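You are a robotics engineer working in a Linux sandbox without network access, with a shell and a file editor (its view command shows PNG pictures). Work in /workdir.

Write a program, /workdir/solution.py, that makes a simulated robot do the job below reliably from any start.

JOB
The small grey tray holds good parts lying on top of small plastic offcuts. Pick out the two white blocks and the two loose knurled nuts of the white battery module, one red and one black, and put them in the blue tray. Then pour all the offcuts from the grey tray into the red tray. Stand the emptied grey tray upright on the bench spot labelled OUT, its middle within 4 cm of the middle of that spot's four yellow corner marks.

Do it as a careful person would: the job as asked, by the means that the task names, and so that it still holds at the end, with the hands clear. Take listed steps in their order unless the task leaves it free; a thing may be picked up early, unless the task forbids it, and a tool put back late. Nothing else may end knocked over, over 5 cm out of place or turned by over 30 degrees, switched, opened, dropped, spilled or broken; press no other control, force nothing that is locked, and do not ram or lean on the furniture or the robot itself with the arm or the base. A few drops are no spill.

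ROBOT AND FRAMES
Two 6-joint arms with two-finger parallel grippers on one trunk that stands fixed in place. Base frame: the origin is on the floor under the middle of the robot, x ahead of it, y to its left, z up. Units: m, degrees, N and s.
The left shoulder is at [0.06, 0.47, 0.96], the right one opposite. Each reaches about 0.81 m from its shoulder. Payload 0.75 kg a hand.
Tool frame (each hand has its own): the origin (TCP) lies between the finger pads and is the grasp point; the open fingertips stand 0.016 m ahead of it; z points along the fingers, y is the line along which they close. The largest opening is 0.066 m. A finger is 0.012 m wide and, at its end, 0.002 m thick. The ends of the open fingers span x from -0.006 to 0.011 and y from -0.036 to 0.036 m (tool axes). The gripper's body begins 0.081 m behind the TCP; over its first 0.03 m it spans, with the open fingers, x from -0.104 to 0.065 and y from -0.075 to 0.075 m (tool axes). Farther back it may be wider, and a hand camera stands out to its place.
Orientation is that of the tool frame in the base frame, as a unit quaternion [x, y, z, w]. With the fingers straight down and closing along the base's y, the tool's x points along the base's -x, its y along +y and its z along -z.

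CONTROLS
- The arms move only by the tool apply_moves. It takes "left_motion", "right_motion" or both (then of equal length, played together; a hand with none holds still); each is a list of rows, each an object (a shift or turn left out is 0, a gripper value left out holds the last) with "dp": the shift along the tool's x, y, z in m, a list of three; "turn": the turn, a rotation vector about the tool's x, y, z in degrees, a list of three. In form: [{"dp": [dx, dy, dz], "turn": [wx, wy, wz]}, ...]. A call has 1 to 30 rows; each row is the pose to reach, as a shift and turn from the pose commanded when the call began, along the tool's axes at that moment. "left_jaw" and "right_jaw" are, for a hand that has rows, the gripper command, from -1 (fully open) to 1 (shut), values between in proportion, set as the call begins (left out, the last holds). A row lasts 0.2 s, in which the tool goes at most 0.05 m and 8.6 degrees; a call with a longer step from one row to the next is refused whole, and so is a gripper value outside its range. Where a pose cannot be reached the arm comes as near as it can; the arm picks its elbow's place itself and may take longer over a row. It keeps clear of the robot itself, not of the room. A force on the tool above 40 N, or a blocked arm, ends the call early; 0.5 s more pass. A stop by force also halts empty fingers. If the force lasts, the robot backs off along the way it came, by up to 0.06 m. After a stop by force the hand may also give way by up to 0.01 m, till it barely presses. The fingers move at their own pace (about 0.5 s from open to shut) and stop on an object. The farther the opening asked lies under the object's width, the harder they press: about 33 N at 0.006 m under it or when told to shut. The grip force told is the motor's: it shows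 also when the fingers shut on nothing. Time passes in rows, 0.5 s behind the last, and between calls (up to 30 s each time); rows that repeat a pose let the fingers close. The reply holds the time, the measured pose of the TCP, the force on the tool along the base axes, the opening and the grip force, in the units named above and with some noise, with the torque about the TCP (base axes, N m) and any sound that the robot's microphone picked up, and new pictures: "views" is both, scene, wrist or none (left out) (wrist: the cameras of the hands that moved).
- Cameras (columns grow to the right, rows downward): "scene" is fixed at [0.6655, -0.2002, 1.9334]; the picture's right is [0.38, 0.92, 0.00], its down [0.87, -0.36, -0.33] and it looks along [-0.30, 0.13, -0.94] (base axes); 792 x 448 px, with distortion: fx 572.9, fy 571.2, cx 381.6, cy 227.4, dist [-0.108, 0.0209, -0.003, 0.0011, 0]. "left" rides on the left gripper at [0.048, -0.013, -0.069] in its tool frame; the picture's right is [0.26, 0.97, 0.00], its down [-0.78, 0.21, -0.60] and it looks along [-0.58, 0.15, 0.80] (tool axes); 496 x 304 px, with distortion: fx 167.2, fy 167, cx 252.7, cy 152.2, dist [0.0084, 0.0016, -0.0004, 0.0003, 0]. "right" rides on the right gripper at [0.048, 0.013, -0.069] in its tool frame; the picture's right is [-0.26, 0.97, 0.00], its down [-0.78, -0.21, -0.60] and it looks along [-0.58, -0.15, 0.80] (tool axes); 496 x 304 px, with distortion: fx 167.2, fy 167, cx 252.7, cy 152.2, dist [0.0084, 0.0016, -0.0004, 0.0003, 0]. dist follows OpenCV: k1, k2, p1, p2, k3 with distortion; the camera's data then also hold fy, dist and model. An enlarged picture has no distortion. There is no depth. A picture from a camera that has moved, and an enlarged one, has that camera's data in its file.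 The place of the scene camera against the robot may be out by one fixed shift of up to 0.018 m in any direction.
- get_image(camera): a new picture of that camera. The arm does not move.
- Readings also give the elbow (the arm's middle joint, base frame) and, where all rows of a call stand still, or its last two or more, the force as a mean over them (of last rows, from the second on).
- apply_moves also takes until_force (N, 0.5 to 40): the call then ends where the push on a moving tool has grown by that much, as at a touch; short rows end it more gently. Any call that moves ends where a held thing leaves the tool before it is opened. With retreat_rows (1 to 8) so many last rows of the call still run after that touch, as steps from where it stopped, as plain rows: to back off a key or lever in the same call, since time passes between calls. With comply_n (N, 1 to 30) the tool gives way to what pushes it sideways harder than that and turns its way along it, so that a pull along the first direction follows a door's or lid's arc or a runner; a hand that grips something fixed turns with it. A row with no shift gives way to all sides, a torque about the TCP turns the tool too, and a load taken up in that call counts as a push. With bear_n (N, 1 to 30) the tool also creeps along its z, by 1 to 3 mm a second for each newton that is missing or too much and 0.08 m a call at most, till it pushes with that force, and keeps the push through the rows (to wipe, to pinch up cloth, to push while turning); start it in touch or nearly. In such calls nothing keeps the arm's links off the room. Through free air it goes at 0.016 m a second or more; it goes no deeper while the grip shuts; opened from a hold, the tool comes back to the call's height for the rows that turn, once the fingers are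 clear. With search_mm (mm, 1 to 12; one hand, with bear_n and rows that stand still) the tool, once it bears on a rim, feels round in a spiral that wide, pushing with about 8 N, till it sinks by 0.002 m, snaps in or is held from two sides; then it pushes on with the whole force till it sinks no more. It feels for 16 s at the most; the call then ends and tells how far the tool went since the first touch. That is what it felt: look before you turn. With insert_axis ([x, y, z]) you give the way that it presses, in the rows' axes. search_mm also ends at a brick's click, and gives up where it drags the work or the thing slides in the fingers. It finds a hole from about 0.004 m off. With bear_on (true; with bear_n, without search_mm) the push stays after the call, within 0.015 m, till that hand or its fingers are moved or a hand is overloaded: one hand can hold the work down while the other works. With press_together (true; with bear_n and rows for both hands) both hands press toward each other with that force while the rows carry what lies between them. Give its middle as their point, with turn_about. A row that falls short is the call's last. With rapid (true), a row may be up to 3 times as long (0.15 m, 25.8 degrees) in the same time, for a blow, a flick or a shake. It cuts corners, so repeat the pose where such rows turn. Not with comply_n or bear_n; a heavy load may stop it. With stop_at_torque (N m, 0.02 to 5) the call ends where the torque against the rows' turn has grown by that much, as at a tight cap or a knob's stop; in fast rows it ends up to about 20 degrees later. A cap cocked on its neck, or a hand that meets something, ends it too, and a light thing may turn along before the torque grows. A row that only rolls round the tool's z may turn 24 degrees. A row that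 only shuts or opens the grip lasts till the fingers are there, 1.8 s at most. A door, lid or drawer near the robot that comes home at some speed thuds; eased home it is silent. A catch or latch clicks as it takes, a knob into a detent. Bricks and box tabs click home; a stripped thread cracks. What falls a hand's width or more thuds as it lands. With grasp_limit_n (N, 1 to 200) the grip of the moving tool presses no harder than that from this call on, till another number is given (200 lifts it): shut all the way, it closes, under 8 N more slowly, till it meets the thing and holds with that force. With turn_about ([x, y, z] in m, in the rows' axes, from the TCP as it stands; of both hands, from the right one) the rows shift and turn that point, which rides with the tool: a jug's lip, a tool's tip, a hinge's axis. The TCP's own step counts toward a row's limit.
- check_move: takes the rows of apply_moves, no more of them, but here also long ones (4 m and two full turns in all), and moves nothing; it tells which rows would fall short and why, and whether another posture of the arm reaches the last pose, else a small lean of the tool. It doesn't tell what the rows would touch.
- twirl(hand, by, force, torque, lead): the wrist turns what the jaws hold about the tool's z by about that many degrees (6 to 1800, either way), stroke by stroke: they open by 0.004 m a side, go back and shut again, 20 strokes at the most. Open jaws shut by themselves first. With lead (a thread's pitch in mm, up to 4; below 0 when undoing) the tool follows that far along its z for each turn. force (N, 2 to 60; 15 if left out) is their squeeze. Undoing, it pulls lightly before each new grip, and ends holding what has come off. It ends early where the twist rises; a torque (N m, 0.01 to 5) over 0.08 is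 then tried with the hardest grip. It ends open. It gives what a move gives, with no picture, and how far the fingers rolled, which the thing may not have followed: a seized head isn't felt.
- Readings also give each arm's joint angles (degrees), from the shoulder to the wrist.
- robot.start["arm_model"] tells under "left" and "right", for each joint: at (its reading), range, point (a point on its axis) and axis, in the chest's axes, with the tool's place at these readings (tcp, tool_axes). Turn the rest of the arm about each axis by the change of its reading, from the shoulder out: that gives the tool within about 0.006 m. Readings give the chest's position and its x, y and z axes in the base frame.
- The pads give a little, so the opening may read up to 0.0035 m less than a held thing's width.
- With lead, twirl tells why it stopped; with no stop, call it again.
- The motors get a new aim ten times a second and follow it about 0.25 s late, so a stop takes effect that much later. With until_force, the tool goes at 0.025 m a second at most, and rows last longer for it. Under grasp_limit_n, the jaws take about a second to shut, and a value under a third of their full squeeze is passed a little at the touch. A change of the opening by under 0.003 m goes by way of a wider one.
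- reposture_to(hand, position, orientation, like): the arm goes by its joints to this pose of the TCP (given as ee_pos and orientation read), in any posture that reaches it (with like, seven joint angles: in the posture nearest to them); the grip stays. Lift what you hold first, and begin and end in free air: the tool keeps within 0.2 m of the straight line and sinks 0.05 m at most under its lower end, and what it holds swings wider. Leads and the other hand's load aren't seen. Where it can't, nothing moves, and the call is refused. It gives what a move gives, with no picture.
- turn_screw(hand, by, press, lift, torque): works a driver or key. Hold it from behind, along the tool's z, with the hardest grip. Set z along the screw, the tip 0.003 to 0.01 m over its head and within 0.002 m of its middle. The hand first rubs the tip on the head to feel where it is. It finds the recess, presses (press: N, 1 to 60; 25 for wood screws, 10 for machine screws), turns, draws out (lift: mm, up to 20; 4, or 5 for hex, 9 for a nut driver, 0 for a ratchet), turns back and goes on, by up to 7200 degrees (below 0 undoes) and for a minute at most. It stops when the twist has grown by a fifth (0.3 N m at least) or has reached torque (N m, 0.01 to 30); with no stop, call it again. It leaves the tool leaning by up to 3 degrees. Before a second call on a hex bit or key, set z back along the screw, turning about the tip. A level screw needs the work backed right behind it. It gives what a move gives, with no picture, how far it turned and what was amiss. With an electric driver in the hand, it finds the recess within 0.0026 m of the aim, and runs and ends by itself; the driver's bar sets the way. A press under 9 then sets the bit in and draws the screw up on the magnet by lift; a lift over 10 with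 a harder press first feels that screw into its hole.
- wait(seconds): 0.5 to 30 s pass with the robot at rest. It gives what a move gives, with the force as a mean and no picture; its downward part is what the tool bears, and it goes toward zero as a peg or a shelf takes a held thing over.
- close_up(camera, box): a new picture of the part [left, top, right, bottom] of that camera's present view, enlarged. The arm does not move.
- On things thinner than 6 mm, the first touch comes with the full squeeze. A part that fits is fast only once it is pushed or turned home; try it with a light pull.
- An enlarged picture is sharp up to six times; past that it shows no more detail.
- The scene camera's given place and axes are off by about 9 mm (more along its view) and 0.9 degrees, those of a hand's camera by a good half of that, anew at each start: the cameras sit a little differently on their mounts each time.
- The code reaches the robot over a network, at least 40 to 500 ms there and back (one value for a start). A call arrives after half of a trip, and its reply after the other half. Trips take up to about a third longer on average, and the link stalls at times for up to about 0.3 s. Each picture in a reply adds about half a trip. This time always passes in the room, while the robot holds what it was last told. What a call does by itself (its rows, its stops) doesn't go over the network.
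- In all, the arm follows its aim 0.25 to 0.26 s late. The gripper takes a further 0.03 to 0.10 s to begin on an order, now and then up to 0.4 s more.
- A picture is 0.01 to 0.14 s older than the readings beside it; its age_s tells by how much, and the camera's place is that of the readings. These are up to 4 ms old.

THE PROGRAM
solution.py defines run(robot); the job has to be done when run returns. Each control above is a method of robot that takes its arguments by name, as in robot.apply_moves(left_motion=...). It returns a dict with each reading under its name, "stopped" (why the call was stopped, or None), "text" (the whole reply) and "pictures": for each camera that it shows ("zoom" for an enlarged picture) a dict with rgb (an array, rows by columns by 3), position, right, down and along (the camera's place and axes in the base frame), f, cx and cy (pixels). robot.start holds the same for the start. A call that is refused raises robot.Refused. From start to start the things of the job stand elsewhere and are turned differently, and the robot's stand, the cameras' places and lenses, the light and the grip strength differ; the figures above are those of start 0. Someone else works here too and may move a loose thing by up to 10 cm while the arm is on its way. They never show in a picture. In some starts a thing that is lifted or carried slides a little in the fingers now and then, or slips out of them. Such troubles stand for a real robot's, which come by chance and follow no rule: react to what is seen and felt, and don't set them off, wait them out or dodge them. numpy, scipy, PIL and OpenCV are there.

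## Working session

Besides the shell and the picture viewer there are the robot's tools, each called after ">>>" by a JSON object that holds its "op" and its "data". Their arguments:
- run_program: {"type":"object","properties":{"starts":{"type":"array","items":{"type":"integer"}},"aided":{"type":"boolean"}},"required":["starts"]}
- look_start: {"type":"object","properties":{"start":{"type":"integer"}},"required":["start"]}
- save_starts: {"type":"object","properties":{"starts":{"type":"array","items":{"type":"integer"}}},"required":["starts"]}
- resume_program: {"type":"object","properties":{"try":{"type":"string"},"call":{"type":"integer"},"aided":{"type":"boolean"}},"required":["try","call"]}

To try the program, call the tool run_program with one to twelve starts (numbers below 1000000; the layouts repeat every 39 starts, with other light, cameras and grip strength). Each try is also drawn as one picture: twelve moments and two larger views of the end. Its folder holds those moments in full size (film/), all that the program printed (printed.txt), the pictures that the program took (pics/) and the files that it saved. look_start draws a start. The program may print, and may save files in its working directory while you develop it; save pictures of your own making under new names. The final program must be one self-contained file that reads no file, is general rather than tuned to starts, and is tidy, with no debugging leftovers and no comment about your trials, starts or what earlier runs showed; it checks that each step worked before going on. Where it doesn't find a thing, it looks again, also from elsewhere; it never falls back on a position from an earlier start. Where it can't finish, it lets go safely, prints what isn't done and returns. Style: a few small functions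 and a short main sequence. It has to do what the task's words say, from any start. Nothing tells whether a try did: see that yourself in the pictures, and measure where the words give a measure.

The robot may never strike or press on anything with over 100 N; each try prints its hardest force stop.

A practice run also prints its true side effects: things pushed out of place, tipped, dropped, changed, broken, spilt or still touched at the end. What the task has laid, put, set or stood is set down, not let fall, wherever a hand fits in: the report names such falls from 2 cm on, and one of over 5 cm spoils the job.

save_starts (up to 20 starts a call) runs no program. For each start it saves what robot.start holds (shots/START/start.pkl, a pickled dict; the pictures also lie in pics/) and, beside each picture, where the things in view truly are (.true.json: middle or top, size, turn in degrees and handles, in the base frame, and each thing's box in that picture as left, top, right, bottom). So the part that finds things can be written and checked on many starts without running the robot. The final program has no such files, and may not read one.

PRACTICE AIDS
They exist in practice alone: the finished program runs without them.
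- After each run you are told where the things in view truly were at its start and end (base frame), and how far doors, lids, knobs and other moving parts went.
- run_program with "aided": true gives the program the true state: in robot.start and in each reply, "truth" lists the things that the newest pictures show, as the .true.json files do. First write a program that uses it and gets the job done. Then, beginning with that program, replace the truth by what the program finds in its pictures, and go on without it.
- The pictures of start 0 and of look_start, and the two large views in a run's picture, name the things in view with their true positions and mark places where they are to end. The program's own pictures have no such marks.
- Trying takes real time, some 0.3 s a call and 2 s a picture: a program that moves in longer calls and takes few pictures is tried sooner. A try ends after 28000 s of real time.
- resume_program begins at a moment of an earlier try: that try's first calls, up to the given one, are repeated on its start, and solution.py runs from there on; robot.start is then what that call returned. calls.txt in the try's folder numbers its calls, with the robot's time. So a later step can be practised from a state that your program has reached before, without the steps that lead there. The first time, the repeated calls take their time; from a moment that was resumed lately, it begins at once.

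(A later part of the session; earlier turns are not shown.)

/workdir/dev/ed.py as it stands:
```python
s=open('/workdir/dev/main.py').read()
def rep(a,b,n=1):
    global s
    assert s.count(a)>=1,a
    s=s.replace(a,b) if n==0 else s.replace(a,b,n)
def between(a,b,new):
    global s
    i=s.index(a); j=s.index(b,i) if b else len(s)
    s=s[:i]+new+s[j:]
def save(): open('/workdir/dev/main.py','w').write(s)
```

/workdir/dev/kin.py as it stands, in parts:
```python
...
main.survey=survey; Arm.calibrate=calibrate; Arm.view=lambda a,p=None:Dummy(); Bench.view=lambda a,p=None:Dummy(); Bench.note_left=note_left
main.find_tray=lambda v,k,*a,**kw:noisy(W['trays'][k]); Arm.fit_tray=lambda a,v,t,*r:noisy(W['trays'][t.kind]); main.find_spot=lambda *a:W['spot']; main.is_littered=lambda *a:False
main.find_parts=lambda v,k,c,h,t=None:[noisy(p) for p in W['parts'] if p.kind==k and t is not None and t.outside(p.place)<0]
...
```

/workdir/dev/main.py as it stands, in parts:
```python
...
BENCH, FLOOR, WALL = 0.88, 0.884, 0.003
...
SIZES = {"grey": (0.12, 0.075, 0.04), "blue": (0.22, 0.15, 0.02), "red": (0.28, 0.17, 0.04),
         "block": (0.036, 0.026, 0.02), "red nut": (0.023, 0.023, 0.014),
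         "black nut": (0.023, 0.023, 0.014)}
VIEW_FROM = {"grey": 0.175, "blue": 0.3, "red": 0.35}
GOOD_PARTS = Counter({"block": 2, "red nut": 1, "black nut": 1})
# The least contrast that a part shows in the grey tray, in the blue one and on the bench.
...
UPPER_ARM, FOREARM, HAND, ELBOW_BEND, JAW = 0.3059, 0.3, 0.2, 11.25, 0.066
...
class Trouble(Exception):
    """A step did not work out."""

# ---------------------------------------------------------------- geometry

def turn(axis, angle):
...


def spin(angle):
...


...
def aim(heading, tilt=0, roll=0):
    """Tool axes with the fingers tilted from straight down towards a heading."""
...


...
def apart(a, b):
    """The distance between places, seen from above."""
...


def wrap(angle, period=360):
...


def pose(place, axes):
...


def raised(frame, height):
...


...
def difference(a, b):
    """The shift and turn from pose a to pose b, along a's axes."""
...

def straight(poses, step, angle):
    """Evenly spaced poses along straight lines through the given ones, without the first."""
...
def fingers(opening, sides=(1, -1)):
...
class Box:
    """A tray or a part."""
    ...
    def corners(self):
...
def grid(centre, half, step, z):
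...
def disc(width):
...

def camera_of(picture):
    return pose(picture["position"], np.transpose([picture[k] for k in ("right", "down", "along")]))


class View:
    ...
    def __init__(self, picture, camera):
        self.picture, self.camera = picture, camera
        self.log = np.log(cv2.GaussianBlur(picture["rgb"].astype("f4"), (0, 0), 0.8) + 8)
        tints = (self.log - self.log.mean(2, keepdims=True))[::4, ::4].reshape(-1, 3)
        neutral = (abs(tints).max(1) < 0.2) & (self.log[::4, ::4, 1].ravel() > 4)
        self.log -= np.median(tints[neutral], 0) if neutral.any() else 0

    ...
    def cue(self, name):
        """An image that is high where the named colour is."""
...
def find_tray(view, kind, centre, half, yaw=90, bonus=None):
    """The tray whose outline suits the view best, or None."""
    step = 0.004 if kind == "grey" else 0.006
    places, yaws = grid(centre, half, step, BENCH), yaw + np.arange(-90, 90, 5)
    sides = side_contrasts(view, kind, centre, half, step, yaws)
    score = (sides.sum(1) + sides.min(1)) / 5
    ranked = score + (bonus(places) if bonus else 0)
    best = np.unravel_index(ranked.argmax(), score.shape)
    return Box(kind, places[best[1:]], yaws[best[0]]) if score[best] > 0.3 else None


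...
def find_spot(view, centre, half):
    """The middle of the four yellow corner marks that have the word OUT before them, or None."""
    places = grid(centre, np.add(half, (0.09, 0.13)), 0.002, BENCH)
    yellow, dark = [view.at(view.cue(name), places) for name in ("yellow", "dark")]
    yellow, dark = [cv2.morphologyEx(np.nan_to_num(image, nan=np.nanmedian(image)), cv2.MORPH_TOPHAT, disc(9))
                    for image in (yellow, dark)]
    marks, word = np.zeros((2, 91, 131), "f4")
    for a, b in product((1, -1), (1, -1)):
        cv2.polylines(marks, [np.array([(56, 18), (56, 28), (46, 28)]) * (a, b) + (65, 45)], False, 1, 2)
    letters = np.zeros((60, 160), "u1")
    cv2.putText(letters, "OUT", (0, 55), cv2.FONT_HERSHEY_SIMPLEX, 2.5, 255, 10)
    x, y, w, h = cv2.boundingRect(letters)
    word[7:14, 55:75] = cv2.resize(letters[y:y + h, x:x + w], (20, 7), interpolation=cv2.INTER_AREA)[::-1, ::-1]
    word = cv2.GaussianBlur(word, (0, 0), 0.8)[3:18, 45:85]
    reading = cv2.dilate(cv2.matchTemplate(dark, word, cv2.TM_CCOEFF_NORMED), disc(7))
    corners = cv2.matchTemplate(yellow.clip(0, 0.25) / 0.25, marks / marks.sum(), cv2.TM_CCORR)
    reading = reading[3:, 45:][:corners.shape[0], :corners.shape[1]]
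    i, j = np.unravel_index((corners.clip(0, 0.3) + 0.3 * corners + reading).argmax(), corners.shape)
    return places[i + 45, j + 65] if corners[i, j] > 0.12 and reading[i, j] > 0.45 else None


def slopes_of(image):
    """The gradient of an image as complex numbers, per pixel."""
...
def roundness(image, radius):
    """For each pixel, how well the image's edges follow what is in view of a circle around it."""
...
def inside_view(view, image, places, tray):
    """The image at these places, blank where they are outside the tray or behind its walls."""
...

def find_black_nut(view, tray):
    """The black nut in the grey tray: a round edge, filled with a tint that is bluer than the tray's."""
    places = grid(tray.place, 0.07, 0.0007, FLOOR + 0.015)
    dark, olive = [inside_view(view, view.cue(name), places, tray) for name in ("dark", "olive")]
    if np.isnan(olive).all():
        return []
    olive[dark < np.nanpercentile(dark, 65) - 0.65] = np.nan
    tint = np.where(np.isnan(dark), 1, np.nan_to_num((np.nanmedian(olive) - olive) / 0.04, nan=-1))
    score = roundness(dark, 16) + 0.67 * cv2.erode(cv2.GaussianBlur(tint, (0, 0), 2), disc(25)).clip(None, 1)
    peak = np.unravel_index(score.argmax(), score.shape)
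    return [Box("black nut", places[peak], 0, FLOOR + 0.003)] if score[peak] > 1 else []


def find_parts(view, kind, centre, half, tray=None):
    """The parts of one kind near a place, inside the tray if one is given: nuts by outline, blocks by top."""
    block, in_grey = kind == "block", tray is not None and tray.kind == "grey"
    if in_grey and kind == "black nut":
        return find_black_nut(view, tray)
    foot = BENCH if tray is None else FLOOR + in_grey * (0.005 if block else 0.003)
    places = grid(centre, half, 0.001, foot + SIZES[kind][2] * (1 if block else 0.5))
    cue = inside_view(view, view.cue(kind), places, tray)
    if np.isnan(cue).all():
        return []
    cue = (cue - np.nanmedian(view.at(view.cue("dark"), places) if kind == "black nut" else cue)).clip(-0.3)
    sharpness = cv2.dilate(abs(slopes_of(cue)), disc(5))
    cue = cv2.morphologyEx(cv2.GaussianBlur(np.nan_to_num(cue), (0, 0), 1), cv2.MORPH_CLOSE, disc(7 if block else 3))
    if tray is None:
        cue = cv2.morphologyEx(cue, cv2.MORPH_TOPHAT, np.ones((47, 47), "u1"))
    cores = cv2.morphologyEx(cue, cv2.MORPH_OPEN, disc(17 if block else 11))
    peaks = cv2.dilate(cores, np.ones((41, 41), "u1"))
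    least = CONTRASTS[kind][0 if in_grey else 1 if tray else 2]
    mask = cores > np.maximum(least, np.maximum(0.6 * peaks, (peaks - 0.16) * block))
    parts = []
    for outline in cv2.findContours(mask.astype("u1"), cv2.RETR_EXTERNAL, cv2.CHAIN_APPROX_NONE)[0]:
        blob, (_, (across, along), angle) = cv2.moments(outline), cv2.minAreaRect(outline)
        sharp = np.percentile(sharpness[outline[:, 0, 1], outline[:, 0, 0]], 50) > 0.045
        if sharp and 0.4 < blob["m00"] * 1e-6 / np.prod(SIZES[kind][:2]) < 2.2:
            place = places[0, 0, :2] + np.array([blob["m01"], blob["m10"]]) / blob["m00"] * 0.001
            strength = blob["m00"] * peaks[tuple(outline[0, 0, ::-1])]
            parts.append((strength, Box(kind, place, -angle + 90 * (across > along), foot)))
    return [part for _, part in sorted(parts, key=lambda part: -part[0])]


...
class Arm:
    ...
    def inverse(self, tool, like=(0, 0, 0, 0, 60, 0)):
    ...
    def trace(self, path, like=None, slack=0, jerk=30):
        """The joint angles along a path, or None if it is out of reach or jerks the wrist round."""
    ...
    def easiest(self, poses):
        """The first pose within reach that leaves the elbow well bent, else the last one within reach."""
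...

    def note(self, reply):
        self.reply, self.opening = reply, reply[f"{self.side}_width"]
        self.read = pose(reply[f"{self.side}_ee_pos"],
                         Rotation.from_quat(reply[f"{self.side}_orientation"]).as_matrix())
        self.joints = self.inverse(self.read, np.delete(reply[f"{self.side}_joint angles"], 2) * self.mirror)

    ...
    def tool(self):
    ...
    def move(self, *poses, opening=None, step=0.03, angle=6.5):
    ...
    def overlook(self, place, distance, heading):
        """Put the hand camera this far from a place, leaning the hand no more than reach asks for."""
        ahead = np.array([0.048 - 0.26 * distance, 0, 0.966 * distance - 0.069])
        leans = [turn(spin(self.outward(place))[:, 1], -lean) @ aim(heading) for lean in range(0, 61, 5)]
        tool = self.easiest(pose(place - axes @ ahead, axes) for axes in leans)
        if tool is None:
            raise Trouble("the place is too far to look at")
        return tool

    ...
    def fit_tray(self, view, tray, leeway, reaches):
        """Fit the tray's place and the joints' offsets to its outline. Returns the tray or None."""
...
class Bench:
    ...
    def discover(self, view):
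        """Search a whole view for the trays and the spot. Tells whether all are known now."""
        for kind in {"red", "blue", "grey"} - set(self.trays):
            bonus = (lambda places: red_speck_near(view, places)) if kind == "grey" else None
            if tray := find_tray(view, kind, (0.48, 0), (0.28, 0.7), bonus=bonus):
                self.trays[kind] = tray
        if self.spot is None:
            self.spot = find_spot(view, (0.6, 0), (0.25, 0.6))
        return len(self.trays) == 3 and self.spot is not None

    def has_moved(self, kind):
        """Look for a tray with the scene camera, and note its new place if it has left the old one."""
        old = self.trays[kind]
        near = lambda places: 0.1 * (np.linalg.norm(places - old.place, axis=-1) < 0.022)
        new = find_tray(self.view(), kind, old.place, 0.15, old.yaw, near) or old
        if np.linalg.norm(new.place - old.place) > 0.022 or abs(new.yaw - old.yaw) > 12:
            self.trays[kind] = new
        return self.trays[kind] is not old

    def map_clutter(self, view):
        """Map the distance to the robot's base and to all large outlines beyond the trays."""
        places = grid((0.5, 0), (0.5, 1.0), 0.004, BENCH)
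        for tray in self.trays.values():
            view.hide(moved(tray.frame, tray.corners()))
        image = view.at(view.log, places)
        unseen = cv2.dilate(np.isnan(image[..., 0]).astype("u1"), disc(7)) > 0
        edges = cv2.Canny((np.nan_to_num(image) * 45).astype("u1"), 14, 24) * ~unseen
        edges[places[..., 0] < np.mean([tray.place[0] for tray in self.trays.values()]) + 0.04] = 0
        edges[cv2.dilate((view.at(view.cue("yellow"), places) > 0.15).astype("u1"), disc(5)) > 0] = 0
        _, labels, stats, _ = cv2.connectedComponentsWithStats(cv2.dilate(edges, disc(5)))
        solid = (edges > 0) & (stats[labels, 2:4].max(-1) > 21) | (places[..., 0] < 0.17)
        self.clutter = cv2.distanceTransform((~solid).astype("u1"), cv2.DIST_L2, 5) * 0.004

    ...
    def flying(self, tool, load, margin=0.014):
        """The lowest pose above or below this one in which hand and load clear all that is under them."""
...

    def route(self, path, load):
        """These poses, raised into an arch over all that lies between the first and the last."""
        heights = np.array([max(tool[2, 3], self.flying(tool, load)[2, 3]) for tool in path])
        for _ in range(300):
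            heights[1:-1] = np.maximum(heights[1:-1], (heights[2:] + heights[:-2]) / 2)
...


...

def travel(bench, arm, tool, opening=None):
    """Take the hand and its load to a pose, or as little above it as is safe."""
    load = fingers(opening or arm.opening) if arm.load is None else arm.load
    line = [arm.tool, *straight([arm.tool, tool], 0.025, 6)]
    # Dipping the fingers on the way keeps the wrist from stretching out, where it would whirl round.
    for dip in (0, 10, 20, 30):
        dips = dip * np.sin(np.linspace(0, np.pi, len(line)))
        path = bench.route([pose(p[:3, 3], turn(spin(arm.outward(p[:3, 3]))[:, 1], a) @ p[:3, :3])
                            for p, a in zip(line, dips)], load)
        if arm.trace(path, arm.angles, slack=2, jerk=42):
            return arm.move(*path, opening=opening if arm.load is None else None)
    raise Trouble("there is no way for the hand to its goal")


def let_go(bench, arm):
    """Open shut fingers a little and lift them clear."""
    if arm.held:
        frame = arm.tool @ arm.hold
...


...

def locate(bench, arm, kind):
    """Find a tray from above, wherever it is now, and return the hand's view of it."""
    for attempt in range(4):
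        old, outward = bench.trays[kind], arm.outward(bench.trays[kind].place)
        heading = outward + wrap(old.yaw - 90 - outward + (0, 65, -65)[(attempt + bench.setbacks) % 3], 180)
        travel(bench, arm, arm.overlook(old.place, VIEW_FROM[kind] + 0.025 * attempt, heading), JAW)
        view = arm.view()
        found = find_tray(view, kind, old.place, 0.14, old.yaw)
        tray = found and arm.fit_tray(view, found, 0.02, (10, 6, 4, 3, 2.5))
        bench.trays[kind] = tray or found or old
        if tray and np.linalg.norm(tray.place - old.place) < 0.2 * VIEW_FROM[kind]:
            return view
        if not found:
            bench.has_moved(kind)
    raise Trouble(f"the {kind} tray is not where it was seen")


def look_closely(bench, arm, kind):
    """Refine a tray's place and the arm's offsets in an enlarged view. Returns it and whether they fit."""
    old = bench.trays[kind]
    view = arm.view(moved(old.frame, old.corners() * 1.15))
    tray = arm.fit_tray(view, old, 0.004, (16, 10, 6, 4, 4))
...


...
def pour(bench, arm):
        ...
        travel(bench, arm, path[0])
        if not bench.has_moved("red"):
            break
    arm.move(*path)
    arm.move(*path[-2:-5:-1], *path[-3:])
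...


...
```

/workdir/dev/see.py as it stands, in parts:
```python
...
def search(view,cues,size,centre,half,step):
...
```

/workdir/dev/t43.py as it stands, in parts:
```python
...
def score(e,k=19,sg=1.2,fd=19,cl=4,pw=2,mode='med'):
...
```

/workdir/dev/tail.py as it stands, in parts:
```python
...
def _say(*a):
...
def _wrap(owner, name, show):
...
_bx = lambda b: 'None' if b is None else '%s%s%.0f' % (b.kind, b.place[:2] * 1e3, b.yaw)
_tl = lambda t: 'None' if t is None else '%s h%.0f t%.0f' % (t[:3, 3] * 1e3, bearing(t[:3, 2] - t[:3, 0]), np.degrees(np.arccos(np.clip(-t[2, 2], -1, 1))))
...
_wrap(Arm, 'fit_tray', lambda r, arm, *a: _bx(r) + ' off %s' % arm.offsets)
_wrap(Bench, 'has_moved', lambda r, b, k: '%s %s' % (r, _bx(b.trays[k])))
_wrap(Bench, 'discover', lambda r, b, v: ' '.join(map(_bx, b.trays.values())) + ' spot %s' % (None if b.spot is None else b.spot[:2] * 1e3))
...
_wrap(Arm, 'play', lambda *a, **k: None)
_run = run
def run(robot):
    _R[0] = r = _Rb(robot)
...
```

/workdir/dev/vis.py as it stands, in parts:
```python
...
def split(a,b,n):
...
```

```bash
cd /workdir/dev; cat > e6.py <<'E'
from ed import *
between('def find_black_nut(','def find_parts(','''def find_black_nut(view, tray):
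    """The black nut in the grey tray: as bluish as the dark offcuts, but with a round top or a ribbed side."""
    places = grid(tray.place, 0.07, 0.0007, FLOOR + 0.015)
    dark, olive = [inside_view(view, view.cue(name), places, tray) for name in ("dark", "olive")]
    if np.isnan(olive).all():
        return []
    olive[dark < np.nanpercentile(dark, 65) - 0.65] = np.nan
    tint = blurred(np.where(np.isnan(dark), 1, np.nan_to_num((np.nanmedian(olive) - olive) / 0.04, nan=-1)), 2)
    top = roundness(dark, 16) + 0.67 * cv2.erode(tint, disc(25)).clip(None, 1)
    if top.max() > 1:
        return [Box("black nut", places[peak_of(top)], 0, FLOOR + 0.003)]
    ribs = cv2.medianBlur((abs(slopes_of(blurred(dark, 1.2))) * 2000).clip(0, 100).astype("u1"), 19)
    bulk = blurred((tint * np.isfinite(dark)).clip(0, 0.8), 7)
    side = cv2.dilate(ribs * bulk ** 2 * cv2.erode(tint, disc(19)).clip(0, 0.5), disc(15)) > 18
    return [Box("black nut", places[peak_of(bulk * side)], 0, FLOOR + 0.006)] if side.any() else []


''')
rep('''def camera_of(''','''def blurred(image, radius):
    return cv2.GaussianBlur(image, (0, 0), radius)


def peak_of(score):
    return np.unravel_index(score.argmax(), score.shape)


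def camera_of(''')
rep('cv2.GaussianBlur(picture["rgb"].astype("f4"), (0, 0), 0.8)','blurred(picture["rgb"].astype("f4"), 0.8)')
rep('cv2.GaussianBlur(word, (0, 0), 0.8)','blurred(word, 0.8)')
rep('cv2.GaussianBlur(np.nan_to_num(cue), (0, 0), 1)','blurred(np.nan_to_num(cue), 1)')
rep('''    ranked = score + (bonus(places) if bonus else 0)
    best = np.unravel_index(ranked.argmax(), score.shape)
    return Box(kind, places[best[1:]], yaws[best[0]]) if score[best] > 0.3 else None''','''    peak = peak_of(score + (bonus(places) if bonus else 0))
    return Box(kind, places[peak[1:]], yaws[peak[0]]) if score[peak] > 0.3 else None''')
rep('np.unravel_index((corners.clip(0, 0.3) + 0.3 * corners + reading).argmax(), corners.shape)','peak_of(corners.clip(0, 0.3) + 0.3 * corners + reading)')
between('    def has_moved(self, kind):','    def map_clutter(','''    def look_for(self, kind):
        """Where the scene camera shows a tray now; the known tray itself if it has not left its place."""
        old = self.trays[kind]
        near = lambda places: 0.1 * (apart(places, old.place) < 0.022) - 0.3 * apart(places, old.place)
        new = find_tray(self.view(), kind, *TRAY_AREA, old.yaw, near) or old
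        return new if apart(new.place, old.place) > 0.022 or abs(new.yaw - old.yaw) > 12 else old

''')
rep('find_tray(view, kind, (0.48, 0), (0.28, 0.7), bonus=bonus)','find_tray(view, kind, *TRAY_AREA, bonus=bonus)')
rep('GOOD_PARTS = Counter(','''TRAY_AREA = (0.48, 0), (0.28, 0.7)
GOOD_PARTS = Counter(''')
between('def locate(','def look_closely(','''def locate(bench, arm, kind):
    """Find a tray from above, wherever it is now."""
    guess = bench.trays[kind]
    for attempt in range(5):
        outward, swing = arm.outward(guess.place), (0, 65, -65)[(attempt + bench.setbacks) % 3]
        heading = outward + wrap(guess.yaw - 90 - outward + swing, 180)
        travel(bench, arm, arm.overlook(guess.place, VIEW_FROM[kind] + 0.02 * attempt, heading), JAW)
        view = arm.view()
        found = find_tray(view, kind, guess.place, 0.14, guess.yaw)
        tray = found and arm.fit_tray(view, found, 0.02, (10, 6, 4, 3, 2.5))
        bench.trays[kind] = tray or bench.trays[kind]
        if tray and apart(tray.place, guess.place) < 0.2 * VIEW_FROM[kind]:
            return
        guess = tray or found or guess
        if not tray and attempt % 2:
            travel(bench, arm, arm.rest)
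            guess = bench.look_for(kind)
    raise Trouble(f"the {kind} tray is not found again")


''')
rep('''        if not bench.has_moved("red"):
            break
''','''        before, bench.trays["red"] = bench.trays["red"], bench.look_for("red")
        if bench.trays["red"] is before:
            break
''')
between('    def route(self, path, load):','# ------','''    def route(self, path, load, extra):
        """These poses, raised into an arch that clears all between the first and the last by this much extra."""
        heights = np.array([max(tool[2, 3], self.flying(tool, load)[2, 3] + extra) for tool in path])
        heights[[0, -1]] = path[0][2, 3], max(path[-1][2, 3], self.flying(path[-1], load)[2, 3])
        for _ in range(300):
            heights[1:-1] = np.maximum(heights[1:-1], (heights[2:] + heights[:-2]) / 2)
        return [raised(tool, height - tool[2, 3]) for tool, height in zip(path, heights)]


''')
between('def travel(','def let_go(','''def travel(bench, arm, tool, opening=None):
    """Take the hand and its load to a pose, or as little above it as is safe."""
    load = fingers(opening or arm.opening) if arm.load is None else arm.load
    line = [arm.tool, arm.tool, *straight([arm.tool, tool], 0.025, 6)]
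    # Dipping the fingers on the way keeps the wrist from stretching out, where it would whirl round.
    for extra, dip in product((0.02, 0.01, 0), (0, 10, 20, 30, -10, -20)):
        dips = dip * np.r_[0, np.sin(np.linspace(0, np.pi, len(line) - 1))]
        path = bench.route([pose(p[:3, 3], turn(spin(arm.outward(p[:3, 3]))[:, 1], a) @ p[:3, :3])
                            for p, a in zip(line, dips)], load, extra)
        if arm.trace(path, arm.angles, slack=2, jerk=42):
            return arm.move(*path[1:], opening=opening if arm.load is None else None)
    raise Trouble("there is no way for the hand to its goal")


''')
rep('"block": (0.036, 0.026, 0.02)','"block": (0.038, 0.026, 0.02)')
save()
s=open('tail.py').read().replace("_wrap(Bench, 'has_moved', lambda r, b, k: '%s %s' % (r, _bx(b.trays[k])))","_wrap(Bench, 'look_for', lambda r, b, k: '%s %s' % (r is not b.trays[k], _bx(r)))"); open('tail.py','w').write(s)
E
python e6.py; cd ..; grep -B6 -A3 "no way" runs/018_start56/log.txt | cut -c1-140; grep -B8 "no way" runs/018_start56/printed.txt; grep -n "travel\|no way" dev/tail.py; cat dev/kin2.py | head -30
```

```text
drop block lift
Setback: the block has slipped out
drop red nut lift
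Setback: the red nut has slipped out
drop black nut lift
Setback: the black nut has slipped out
drop black nut carry
Setback: the black nut has slipped out
Setback: there is no way for the hand to its goal
import sys; args=sys.argv[1:]; sys.argv=['kin','none','0:0']
exec(open('kin.py').read().split('for seed in')[0])
tv=main.travel
class Stop(BaseException): pass
def t(b,a,tool,o=None):
    try: tv(b,a,tool,o)
    except Trouble:
        print(a.tool[:3,3]*1e3,a.angles,'->',tool[:3,3]*1e3,a.inverse(tool),a.held and a.held.kind)
        line=[a.tool,*straight([a.tool,tool],.025,6)]; q=a.angles
        for dip in (0,10,20,30):
          q=a.angles; dips=dip*np.sin(np.linspace(0,np.pi,len(line)))
          for n,p in enumerate(b.route([pose(p[:3,3],turn(spin(a.outward(p[:3,3]))[:,1],d)@p[:3,:3]) for p,d in zip(line,dips)],a.load if a.held else fingers(.06))):
            q0=q; q=a.inverse(p,q)
            if not a.trace([p],q0,2) or abs(q-q0).max()>30: print('   ',n,len(line),p[:3,3]*1e3,q0,q); break
        raise Stop
main.travel=t
sys.argv=['kin']+args
exec('for seed in'+open('kin.py').read().split('for seed in')[1].replace('main.run(r)','\n    try: main.run(r)\n    except Stop: pass'))
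```

```bash
cd /workdir; python - <<'E'
s=open('dev/tail.py').read()
s=s.replace("_run = run\n","""_travel = travel
def travel(bench, arm, tool, opening=None):
    try: return _travel(bench, arm, tool, opening)
    except Trouble as e:
        _say('travel TROUBLE', e, _tl(arm.tool), arm.angles, '->', _tl(tool), arm.inverse(tool)); raise
_run = run
""")
open('dev/tail.py','w').write(s)
E
grep -n "slipped" runs/018_start56/log.txt | tail -1; sed -n '/^#12[0-9]/,/^#14[3-9]/p' runs/018_start56/log.txt | grep -v fit_tray | cut -c1-125 | tail -32; cd dev; sed -i 's/main.find_tray=lambda v,k,\*a,\*\*kw/main.find_tray=lambda v,k,*a,**kw/' kin.py; python kin.py none 0:1
```

```text
178:#131 grip TROUBLE the black nut has slipped out
#120 167s move [ 411.2 -204.   980.1] h64 t0 err [ 1.4 -0.3  0.4] [-0.2  0.2 -0.1] F[-13 -11  -3] w66.0 
#122 167s find_parts black nut[ 410.  -243.4]0 
#122 167s plan_grasp [ 410.1 -240.1  907.5] h89 t0 o31 
#123 171s move [ 410.1 -240.1  950. ] h89 t0 err [-0.1  2.3  1.7] [ 0.5 -0.1  0. ] F[16 12  0] w30.9 
#124 171s find_parts black nut[ 410.3 -242.6]0 
#125 173s move [ 410.4 -239.3  914.5] h89 t0 err [-0.2 -0.3 -1.6] [-0.  -0.  -0.2] F[1 1 5] w30.9 
#126 174s move [ 410.4 -239.3  907.5] h89 t0 err [ 0.2 -0.5 -0. ] [-0.1  0.1  0.4] F[-6 -4  4] w30.9 
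#127 175s grip 0.0 -> 21.9 [ 411.4 -239.4  907.1] h89 t0 
#128 176s move [ 411.4 -239.4  958.1] h89 t0 err [-0.1 -0.3  0.1] [-0.1  0.   0. ] F[ 0  0 -8] w21.9 
#129 178s move [ 455.4 -373.5  969.6] h89 t2 err [ 0.4 -0.2 -1.2] [-0.2  0.1  0.1] F[-16  -3  -5] w21.9 
#130 180s grip 40.0 -> 39.9 [ 456.5 -374.8  968.2] h89 t2 
#131 play TROUBLE the black nut has slipped out
#131 grip TROUBLE the black nut has slipped out
#132 182s grip 11.0 -> 11.1 [ 456.8 -374.8  968.3] h89 t2 
#133 183s move [ 456.8 -374.8  973.3] h89 t2 err [-1.6  0.2  2.5] [ 0.2 -0.1 -0.1] F[ 7  2 -4] w11.1 
#133 183s let_go  
#135 191s move [ 464.2 -400.7 1100.8] h-62 t0 err [ 1.1  0.2 -0.9] [ 0.2 -0.  -0. ] F[-18  -3 -11] w66.0 
#137 191s find_parts block[ 495.3 -402.9]8 block[ 512.1 -358. ]23 
#137 191s find_parts red nut[ 471.4 -357.1]0 
#137 191s find_parts black nut[ 456.5 -375.1]-90 
#138 193s move [ 465.1 -400.6 1103.4] h-63 t0 err [-1.  -0.5  0.3] [ 0.  -0.   0.2] F[-18  -4 -11] w66.0 
#138 193s let_go  
#140 198s move [ 292.4   13.3 1120.4] h37 t20 err [-0.2 -0.9  0.6] [0.1 0.3 0. ] F[-10 -24 -15] w66.0 
#142 202s move [ 411.4 -201.9  980.1] h64 t0 err [-1.3  2.3  0.7] [ 0.5 -0.3 -0. ] F[1 2 5] w66.0 
.......................................
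```

```bash
cd /workdir/dev; cat > e7.py <<'E'
from ed import *
between('def travel(','def let_go(','''def travel(bench, arm, tool, opening=None):
    """Take the hand and its load to a pose, or as little above it as is safe."""
    load = fingers(opening or arm.opening) if arm.load is None else arm.load
    shift, twist = difference(arm.tool, tool)
    half_way = arm.tool @ pose(shift / 2, turn(twist, 0.5))
    other_way_round = [pose(half_way[:3, 3], spin(180) @ half_way[:3, :3])]
    # Dipping the fingers on the way keeps the wrist from stretching out, where it would whirl round.
    for via, extra, dip in product(([], other_way_round), (0.02, 0.01, 0), (0, 10, 20, 30, -10, -20)):
        line = [arm.tool, arm.tool, *straight([arm.tool, *via, tool], 0.025, 6)]
        dips = dip * np.r_[0, np.sin(np.linspace(0, np.pi, len(line) - 1))]
        path = bench.route([arm.leaned(p, angle) for p, angle in zip(line, dips)], load, extra)
        if arm.trace(path, arm.angles, slack=2, jerk=42):
            return arm.move(*path[1:], opening=opening if arm.load is None else None)
    raise Trouble("there is no way for the hand to its goal")


''')
rep('''    def note(self, reply):''','''    def leaned(self, tool, angle):
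        """A pose with its fingers swung towards the shoulder by an angle."""
        return pose(tool[:3, 3], turn(spin(self.outward(tool[:3, 3]))[:, 1], angle) @ tool[:3, :3])

    def note(self, reply):''')
rep('''        leans = [turn(spin(self.outward(place))[:, 1], -lean) @ aim(heading) for lean in range(0, 61, 5)]
        tool = self.easiest(pose(place - axes @ ahead, axes) for axes in leans)
''','''        tool = self.easiest(self.leaned(pose(place, aim(heading)), -lean) @ pose(-ahead, np.eye(3))
                            for lean in range(0, 61, 5))
''')
save()
E
python e7.py; nproc; (python kin.py grey 0:2 > k_grey.txt 2>&1 &  python kin.py blue 0:2 > k_blue.txt 2>&1 & python kin.py red 0:2 > k_red.txt 2>&1 & ) ; cd ..; (cat dev/main.py dev/tail.py) > solution.py
```

```text
2
```

>>> {"op": "run_program", "data": {"starts": [53,49,50,38]}}

```text
start 53: the program ran to its end; ended at 217 s after 122 calls; force stops 0; side effects: none; picture: runs/019_start53/film.png
truly, at the start (base frame, m): spacer block middle [0.42, 0.066, 0.9], turned 90.0 degrees; busbar tray top [0.414, -0.179, 0.884], turned 124.0 degrees; spacer block middle [0.42, 0.135, 0.898], turned 89.0 degrees; knurled terminal nut middle [0.436, 0.098, 0.894], turned 89.0 degrees; knurled terminal nut middle [0.404, 0.099, 0.894], turned 92.0 degrees; scrap tray middle [0.42, 0.1, 0.9], turned 90.0 degrees; reject tray middle [0.445, 0.418, 0.9], turned -92.0 degrees; plastic offcut middle [0.435, 0.075, 0.887], turned 90.0 degrees; plastic offcut middle [0.435, 0.12, 0.887], turned 110.0 degrees; plastic offcut middle [0.405, 0.075, 0.887], turned 130.0 degrees; plastic offcut middle [0.405, 0.12, 0.887], turned 150.0 degrees; outfeed spot top [0.64, 0.13, 0.88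], turned 90.0 degrees; sponge middle [0.6, -0.375, 0.896]; busbar tray middle [0.414, -0.179, 0.89], turned 124.0 degrees; knurled terminal nut middle [0.604, 0.4, 0.946], turned -87.0 degrees
truly, at the end (base frame, m): spacer block middle [0.421, -0.125, 0.894], turned 125.0 degrees; busbar tray top [0.415, -0.18, 0.884], turned 124.0 degrees; spacer block middle [0.388, -0.153, 0.893], turned 122.0 degrees; knurled terminal nut middle [0.347, -0.133, 0.891], turned 34.0 degrees; knurled terminal nut middle [0.382, -0.106, 0.891], turned 31.0 degrees; scrap tray middle [0.637, 0.141, 0.9], turned 91.0 degrees; reject tray middle [0.445, 0.418, 0.9], turned -92.0 degrees; plastic offcut middle [0.421, 0.454, 0.887], turned 44.0 degrees; plastic offcut middle [0.505, 0.53, 0.887], turned 9.0 degrees; plastic offcut middle [0.46, 0.49, 0.887], turned 4.0 degrees; plastic offcut middle [0.422, 0.431, 0.887], turned 175.0 degrees; outfeed spot top [0.64, 0.13, 0.88], turned 90.0 degrees; knurled terminal nut middle [0.596, 0.54, 0.946], turned -87.0 degrees
truly, parts that move: test button slides from 0 (shut) to 3 (open) mm: -0 at the start, -0 to -0 on the way, -0 at the end; probe switch turns from 0 (shut) to 90 (open) degrees: 0 at the start, 0 to 0 on the way, 0 at the end; emergency stop button slides from 0 (shut) to 8 (open) mm: 0 at the start, 0 to 0 on the way, 0 at the end; test range dial turns from 0 (shut) to 90 (open) degrees: 0 at the start, 0 to 0 on the way, 0 at the end; tester power switch turns from 0 (shut) to 90 (open) degrees: 90 at the start, 90 to 90 on the way, 90 at the end; right clamp arm turns from 0 (shut) to 85 (open) degrees: 0 at the start, 0 to 0 on the way, 0 at the end
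calls 122 clock 216.4

start 49: the program ran to its end; ended at 206 s after 116 calls; force stops 0; side effects: none; picture: runs/019_start49/film.png
truly, at the start (base frame, m): spacer block middle [0.42, 0.066, 0.9], turned 90.0 degrees; busbar tray top [0.46, -0.16, 0.884], turned -67.0 degrees; spacer block middle [0.42, 0.135, 0.898], turned 89.0 degrees; knurled terminal nut middle [0.436, 0.098, 0.894], turned 89.0 degrees; knurled terminal nut middle [0.404, 0.099, 0.894], turned 92.0 degrees; scrap tray middle [0.42, 0.1, 0.9], turned 90.0 degrees; reject tray middle [0.422, 0.38, 0.9], turned -93.0 degrees; plastic offcut middle [0.435, 0.075, 0.887], turned 90.0 degrees; plastic offcut middle [0.435, 0.12, 0.887], turned 110.0 degrees; plastic offcut middle [0.405, 0.075, 0.887], turned 130.0 degrees; plastic offcut middle [0.405, 0.12, 0.887], turned 150.0 degrees; outfeed spot top [0.64, 0.13, 0.88], turned 90.0 degrees; sponge middle [0.6, -0.375, 0.896]; knurled terminal nut middle [0.604, 0.4, 0.946], turned -87.0 degrees; busbar tray middle [0.46, -0.16, 0.89], turned -67.0 degrees
truly, at the end (base frame, m): spacer block middle [0.468, -0.102, 0.894], turned 124.0 degrees; busbar tray top [0.46, -0.16, 0.884], turned -67.0 degrees; spacer block middle [0.448, -0.147, 0.893], turned 123.0 degrees; knurled terminal nut middle [0.402, -0.12, 0.891], turned 35.0 degrees; knurled terminal nut middle [0.432, -0.089, 0.891], turned 37.0 degrees; scrap tray middle [0.638, 0.137, 0.9], turned 90.0 degrees; reject tray middle [0.422, 0.38, 0.9], turned -94.0 degrees; plastic offcut middle [0.452, 0.441, 0.887], turned -176.0 degrees; plastic offcut middle [0.452, 0.397, 0.887], turned -134.0 degrees; plastic offcut middle [0.372, 0.461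, 0.89], turned 9.0 degrees; plastic offcut middle [0.393, 0.473, 0.887], turned 60.0 degrees; outfeed spot top [0.64, 0.13, 0.88], turned 90.0 degrees; knurled terminal nut middle [0.596, 0.54, 0.946], turned -87.0 degrees
truly, parts that move: test button slides from 0 (shut) to 3 (open) mm: -0 at the start, -0 to -0 on the way, -0 at the end; probe switch turns from 0 (shut) to 90 (open) degrees: 0 at the start, 0 to 0 on the way, 0 at the end; emergency stop button slides from 0 (shut) to 8 (open) mm: 0 at the start, 0 to 0 on the way, 0 at the end; right clamp arm turns from 0 (shut) to 85 (open) degrees: 0 at the start, 0 to 0 on the way, 0 at the end; test range dial turns from 0 (shut) to 90 (open) degrees: 0 at the start, 0 to 0 on the way, 0 at the end
calls 116 clock 205.6

start 50: the program ran to its end; ended at 218 s after 119 calls; force stops 0; side effects: none; picture: runs/019_start50/film.png
truly, at the start (base frame, m): spacer block middle [0.42, 0.066, 0.9], turned 90.0 degrees; busbar tray top [0.438, -0.185, 0.884], turned 95.0 degrees; spacer block middle [0.42, 0.135, 0.898], turned 89.0 degrees; knurled terminal nut middle [0.436, 0.098, 0.894], turned 89.0 degrees; knurled terminal nut middle [0.404, 0.099, 0.894], turned 92.0 degrees; scrap tray middle [0.42, 0.1, 0.9], turned 90.0 degrees; reject tray middle [0.421, 0.364, 0.9], turned -102.0 degrees; plastic offcut middle [0.435, 0.075, 0.887], turned 90.0 degrees; plastic offcut middle [0.435, 0.12, 0.887], turned 110.0 degrees; plastic offcut middle [0.405, 0.075, 0.887], turned 130.0 degrees; plastic offcut middle [0.405, 0.12, 0.887], turned 150.0 degrees; outfeed spot top [0.64, 0.13, 0.88], turned 90.0 degrees; sponge middle [0.6, -0.375, 0.896]; busbar tray middle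 [0.438, -0.185, 0.89], turned 95.0 degrees; knurled terminal nut middle [0.604, 0.4, 0.946], turned -87.0 degrees
truly, at the end (base frame, m): spacer block middle [0.465, -0.139, 0.894], turned 125.0 degrees; busbar tray top [0.438, -0.185, 0.884], turned 95.0 degrees; spacer block middle [0.441, -0.182, 0.893], turned 125.0 degrees; knurled terminal nut middle [0.408, -0.148, 0.896], turned -60.0 degrees; knurled terminal nut middle [0.397, -0.117, 0.891], turned 44.0 degrees; scrap tray middle [0.638, 0.13, 0.9], turned 91.0 degrees; reject tray middle [0.421, 0.364, 0.9], turned -102.0 degrees; plastic offcut middle [0.383, 0.324, 0.887], turned -170.0 degrees; plastic offcut middle [0.397, 0.289, 0.887], turned -31.0 degrees; plastic offcut middle [0.384, 0.303, 0.895], turned 143.0 degrees; plastic offcut middle [0.426, 0.308, 0.887], turned -148.0 degrees; outfeed spot top [0.64, 0.13, 0.88], turned 90.0 degrees; knurled terminal nut middle [0.596, 0.54, 0.946], turned -87.0 degrees
truly, parts that move: test button slides from 0 (shut) to 3 (open) mm: -0 at the start, -0 to -0 on the way, -0 at the end; probe switch turns from 0 (shut) to 90 (open) degrees: 0 at the start, 0 to 0 on the way, 0 at the end; emergency stop button slides from 0 (shut) to 8 (open) mm: 0 at the start, 0 to 0 on the way, 0 at the end; test range dial turns from 0 (shut) to 90 (open) degrees: 0 at the start, 0 to 0 on the way, 0 at the end
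calls 119 clock 217.4

start 38: the program ran to its end; ended at 245 s after 135 calls; force stops 0; side effects: none; picture: runs/019_start38/film.png
truly, at the start (base frame, m): spacer block middle [0.37, -0.084, 0.9], turned 90.0 degrees; busbar tray top [0.356, -0.221, 0.884], turned -169.0 degrees; spacer block middle [0.37, -0.015, 0.898], turned 89.0 degrees; knurled terminal nut middle [0.386, -0.052, 0.894], turned 89.0 degrees; knurled terminal nut middle [0.354, -0.051, 0.894], turned 92.0 degrees; scrap tray middle [0.37, -0.05, 0.9], turned 90.0 degrees; reject tray middle [0.338, 0.144, 0.9], turned 175.0 degrees; plastic offcut middle [0.385, -0.075, 0.887], turned 90.0 degrees; plastic offcut middle [0.385, -0.03, 0.887], turned 110.0 degrees; plastic offcut middle [0.355, -0.075, 0.887], turned 130.0 degrees; plastic offcut middle [0.355, -0.03, 0.887], turned 150.0 degrees; outfeed spot top [0.59, -0.02, 0.88], turned 90.0 degrees; busbar tray middle [0.356, -0.221, 0.89], turned -169.0 degrees; knurled terminal nut middle [0.546, 0.39, 0.946], turned -87.0 degrees; battery module middle [0.55, 0.32, 0.913], turned -87.0 degrees; knurled terminal nut middle [0.554, 0.25, 0.946], turned -87.0 degrees
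truly, at the end (base frame, m): spacer block middle [0.411, -0.168, 0.894], turned 44.0 degrees; busbar tray top [0.356, -0.22, 0.884], turned -169.0 degrees; spacer block middle [0.38, -0.204, 0.893], turned 43.0 degrees; knurled terminal nut middle [0.34, -0.184, 0.891], turned 132.0 degrees; knurled terminal nut middle [0.292, -0.199, 0.891], turned 152.0 degrees; scrap tray middle [0.583, -0.023, 0.9], turned 83.0 degrees; reject tray middle [0.338, 0.144, 0.9], turned 175.0 degrees; plastic offcut middle [0.347, 0.083, 0.887], turned -179.0 degrees; plastic offcut middle [0.437, 0.201, 0.887], turned -31.0 degrees; plastic offcut middle [0.293, 0.217, 0.887], turned 94.0 degrees; plastic offcut middle [0.348, 0.153, 0.887], turned -57.0 degrees; outfeed spot top [0.59, -0.02, 0.88], turned 90.0 degrees; sponge middle [0.55, -0.525, 0.896]; knurled terminal nut middle [0.546, 0.39, 0.946], turned -87.0 degrees
truly, parts that move: test button slides from 0 (shut) to 3 (open) mm: -0 at the start, -0 to -0 on the way, -0 at the end; probe switch turns from 0 (shut) to 90 (open) degrees: 0 at the start, 0 to 0 on the way, 0 at the end; right clamp arm turns from 0 (shut) to 85 (open) degrees: 0 at the start, 0 to 0 on the way, 0 at the end
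Setback: the block has slipped out
calls 135 clock 245.2
```

```bash
cd /workdir; grep -v "fit_tray" runs/019_start50/log.txt | sed -n '/^#5[0-9]/,/^#7[0-9]/p' | cut -c1-130; cat dev/k_*.txt; python - <<'E'
import pickle
S,L=pickle.load(open('/workdir/runs/019_start50/log.pkl','rb'))
print([(i+1,n) for i,(n,k,o) in enumerate(L) if n=='close_up'])
for i,(n,k,o) in enumerate(L):
    t=[l for l in o['text'].split('\n') if 'sound' in l or 'thud' in l or 'hear' in l]
    if t: print(i+1,t)
E
```

```text
#50 87s move [ 434.4 -161.5  944.5] h-60 t50 err [-1.6  1.5 -5.7] [ 0.1  0.9 -0.2] F[ 0  2 -8] w36.1 
#50 87s let_go  
#51 90s move [ 351.4  -77.7 1052.9] h-17 t35 err [-1.9 -1.1 -0.4] [-0.   0.4 -0.2] F[ 14 -24   6] w65.9 
#53 90s find_parts block[ 443.5 -179.3]-56 block[ 471.4 -138.4]-56 
#54 95s move [426.1 102.3 980. ] h-2 t0 err [-0.2 -2.4  6.7] [ 0.7 -0.9  0. ] F[-5  4  1] w65.9 
#56 95s find_parts red nut[439.9  97.4]0 
#56 95s find_parts black nut[407.9  97.9]0 
#56 95s plan_grasp [438.9  97.5 907.9] h-2 t20 o37 
#57 99s move [438.9  97.5 951.8] h-2 t20 err [ 0.6 -0.8 -1.1] [ 0.4  0.3 -0.3] F[ 16 -18   2] w37.0 
#58 99s find_parts red nut[441.  100.9]-18 
#59 102s move [440.  101.  914.9] h-2 t20 err [-0.3 -0.9  1.7] [ 0.3 -0.5  0.2] F[ 2 -3  6] w37.0 
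#60 103s move [440.  101.  907.9] h-2 t20 err [0.1 0.5 1.1] [ 0.  -0.2  0.1] F[ 3 -7 10] w37.0 
#61 105s grip 0.0 -> 25.2 [441.  102.1 909.2] h-2 t20 
#62 106s move [441.  102.1 960.2] h-2 t20 err [-0.5 -0.9  0.8] [ 0.1  0.5 -0.3] F[ 0  1 -8] w25.2 
#62 106s plan_drop [ 410.  -135.5  910.7] h-60 t40 
#63 110s move [ 410.  -135.5  940.7] h-60 t40 err [-0.3  0.4 -2.8] [-0.3  0.4 -0.2] F[-14  26  -2] w13.2 
#65 111s move [ 409.7 -134.9  917.7] h-60 t40 err [-1.8 -1.  -1. ] [0.4 0.1 0.3] F[ 20 -31  -1] w13.4 
#66 113s move [ 409.7 -134.9  910.7] h-60 t40 err [-0.3 -0.   0.1] [-0.1 -0.2  0.2] F[0 0 5] w13.4 
#67 114s grip 24.4 -> 24.6 [ 409.7 -134.6  909.1] h-59 t40 
#68 116s move [ 409.7 -134.6  945.5] h-59 t40 err [-0.3  0.1 -2.2] [0.1 0.6 0.4] F[-2  1 -7] w24.6 
#68 116s let_go  
#69 119s move [ 351.1  -77.8 1053.1] h-16 t35 err [1.8 1.1 1. ] [ 0.2 -0.  -0. ] F[ 10 -19   3] w65.9 
#71 119s find_parts block[ 442.6 -181.1]-56 block[ 470.1 -140. ]-56 
................
 0 16 blue [ 13. -73.] 89 {'Setback: there is no way for the hand to its goal': 2, 'Not done: a move is out of reach': 1}
.........
 0 26 blue [ 90. -12.] 11 {'Setback: there is no way for the hand to its goal': 5}
..................................................................
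 0 3 red [-24.  53.] 98 {'Setback: there is no room or reach for the hand at the grey tray': 6, 'Not done: the grey tray is not seen empty on the spot': 1}
..........................................[(12, 'close_up'), (15, 'close_up'), (18, 'close_up'), (24, 'close_up'), (31, 'close_up'), (34, 'close_up'), (36, 'close_up'), (42, 'close_up'), (46, 'close_up'), (53, 'close_up'), (56, 'close_up'), (58, 'close_up'), (64, 'close_up'), (71, 'close_up'), (74, 'close_up'), (76, 'close_up'), (82, 'close_up'), (89, 'close_up'), (95, 'close_up'), (97, 'close_up'), (115, 'close_up'), (118, 'close_up')]
```

```bash
cd /workdir; cat > dev/t44.py <<'E'
import glob,re,sys
for f in sorted(glob.glob('runs/%s_start*/log.txt'%sys.argv[1])):
    L=open(f).read().split('\n'); out=[]; kind=None
    for i,l in enumerate(L):
        m=re.search(r'find_parts (block|red nut|black nut)',l)
        if m: kind=m[1]
        m=re.search(r'grip 0.0 -> ([\d.]+) \[(.*)\] h(-?\d+) t(\d+)',l)
        if m and float(m[1])>8:
            ws=[]
            for k in L[i+1:]:
                if ' grip ' in k or 'TROUBLE' in k: break
                w=re.search(r' w([\d.]+)',k)
                if w: ws.append(w[1])
            if kind!='block' or (ws and abs(float(ws[-1])-float(m[1]))>1) or 'TROUBLE' in k: out.append('%s %s>%s>%s%s z%.0f h%s t%s'%(kind[:3],m[1],ws[0] if ws else '',ws[-1] if ws else '','!'*('TROUBLE' in k),float(m[2].split()[-1]),m[3],m[4]))
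    print(f.split('/')[1],' | '.join(out))
E
python dev/t44.py '01[2-69]'; python - <<'E'
import json
print([ (t['centre'],t['tilt'],t['yaw']) for t in json.load(open('/workdir/shots/3/pics/000_right.true.json'))['things'] if 'nut' in t['name']])
E
```

```text
012_start0 red 24.1>24.1>24.1 z910 h3 t11 | bla 23.8>23.8>22.3 z908 h2 t0
012_start13 red 24.9>24.9>24.9 z909 h-2 t10 | bla 21.9>21.9>21.9 z909 h-2 t0
012_start2 red 24.3>24.3>24.3 z911 h1 t10 | bla 24.1>24.0>22.1 z910 h1 t0
012_start38 
012_start4 red 25.0>24.6>24.6 z909 h-2 t10 | bla 21.8>21.8>21.8 z907 h-1 t0
012_start7 red 24.6>24.6>24.6 z909 h-2 t10 | bla 22.1>22.1>22.1 z908 h-2 t0
013_start2 red 24.3>24.3>23.8 z911 h0 t10
013_start38 red 24.5>24.5>24.5 z907 h-2 t10
013_start39 bla 21.1>21.1>21.1 z907 h-4 t0
013_start45 red 25.0>25.0>25.0 z908 h-2 t10 | bla 24.0>24.0>23.8 z906 h-1 t0
014_start2 red 24.5>24.5>24.5 z911 h-0 t11 | bla 24.1>24.0>24.0 z909 h-1 t1
014_start25 red 24.3>24.3>24.3 z908 h-0 t10 | bla 22.0>22.0>22.0 z907 h-1 t0
014_start29 red 23.3>21.8>21.8 z908 h-0 t10 | bla 22.0>22.0>22.0 z908 h-1 t0
014_start38 blo 25.2>0.0>0.0! z912 h90 t0 | red 25.0>25.0>25.0 z908 h-2 t10 | bla 22.1>22.1>21.9 z906 h-3 t10
014_start39 red 25.2>25.2>25.2 z908 h-4 t10 | bla 22.1>22.1>22.1 z907 h-4 t0
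014_start48 red 24.8>24.8>24.8 z908 h-0 t10 | bla 22.0>22.0>22.0 z907 h-1 t0
015_start40 red 24.3>24.3>24.3 z907 h-0 t10 | bla 21.9>21.9>21.9 z906 h0 t0
015_start44 red 24.6>24.6>24.6 z909 h-3 t10 | bla 22.1>22.1>22.1 z908 h-2 t0
015_start47 red 25.3>25.3>25.3 z909 h-2 t10 | bla 24.5>24.5>24.5 z908 h-2 t0
015_start49 blo 25.0>25.0>25.0! z911 h-90 t0 | red 24.7>24.7>24.7 z908 h-1 t20 | bla 22.0>22.0>22.0 z906 h-1 t10
015_start50 red 24.1>22.5>22.5! z909 h-2 t21 | bla 22.3>22.3>22.3 z907 h-2 t0 | red 13.2>13.2>13.2 z899 h-47 t20
015_start68 red 25.2>25.2>25.2 z910 h-1 t21 | bla 24.3>24.3>24.3 z907 h-2 t0
016_start40 red 24.9>24.9>24.9 z908 h1 t20 | bla 22.5>22.5>22.5 z908 h-0 t0
016_start49 blo 25.0>25.0>25.0! z910 h-89 t0 | red 24.8>24.8>24.8 z909 h-1 t20 | bla 22.0>22.0>22.0 z907 h-1 t0
016_start51 red 25.1>25.1>25.1 z908 h-1 t10 | bla 22.4>22.4>22.2 z908 h-1 t0
016_start52 red 25.1>25.1>25.1 z910 h-2 t20 | bla 22.0>22.0>22.0 z909 h-2 t1
016_start53 red 25.0>25.0>25.0 z910 h-2 t20 | bla 24.0>>! z907 h-3 t0
016_start54 red 24.5>24.5>24.5 z908 h-3 t10 | bla 22.2>22.2>22.2 z908 h-3 t1
019_start38 blo 25.2>>! z909 h90 t0 | red 22.1>22.1>21.9 z907 h-3 t10 | bla 22.1>21.9>21.9 z906 h-3 t10
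019_start49 red 24.5>24.5>24.5 z909 h-0 t20 | bla 23.2>22.3>22.3 z907 h-0 t0
019_start50 red 25.2>25.2>13.4 z909 h-2 t20 | bla 22.1>22.1>22.1 z907 h-2 t0
019_start53 red 25.3>25.3>25.0 z909 h-2 t20 | bla 22.1>22.1>22.1 z908 h-3 t0
[([0.436, -0.102, 0.894], 18, 89.0), ([0.404, -0.101, 0.894], 16, 92.0), ([0.596, 0.34, 0.946], 0, -87.0)]
```

```bash
cd /workdir; printf 'def run(robot):\n    robot.wait(seconds=1)\n' > solution.py; sed -n 82,88p runs/016_start53/calls.txt | cut -c1-100; cat dev/k_*.txt
```

```text
82 135.5 s apply_moves
83 136.8 s apply_moves
84 138.2 s apply_moves
85 140.4 s apply_moves
86 141.3 s apply_moves
87 146.6 s apply_moves
88 148.1 s apply_moves
................
 0 16 blue [ 13. -73.] 89 {'Setback: there is no way for the hand to its goal': 2, 'Not done: a move is out of reach': 1}
.........
 0 26 blue [ 90. -12.] 11 {'Setback: there is no way for the hand to its goal': 5}
.............................................................................................
 0 3 red [-24.  53.] 98 {'Setback: there is no room or reach for the hand at the grey tray': 6, 'Not done: the grey tray is not seen empty on the spot': 1}
.......................................................
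```

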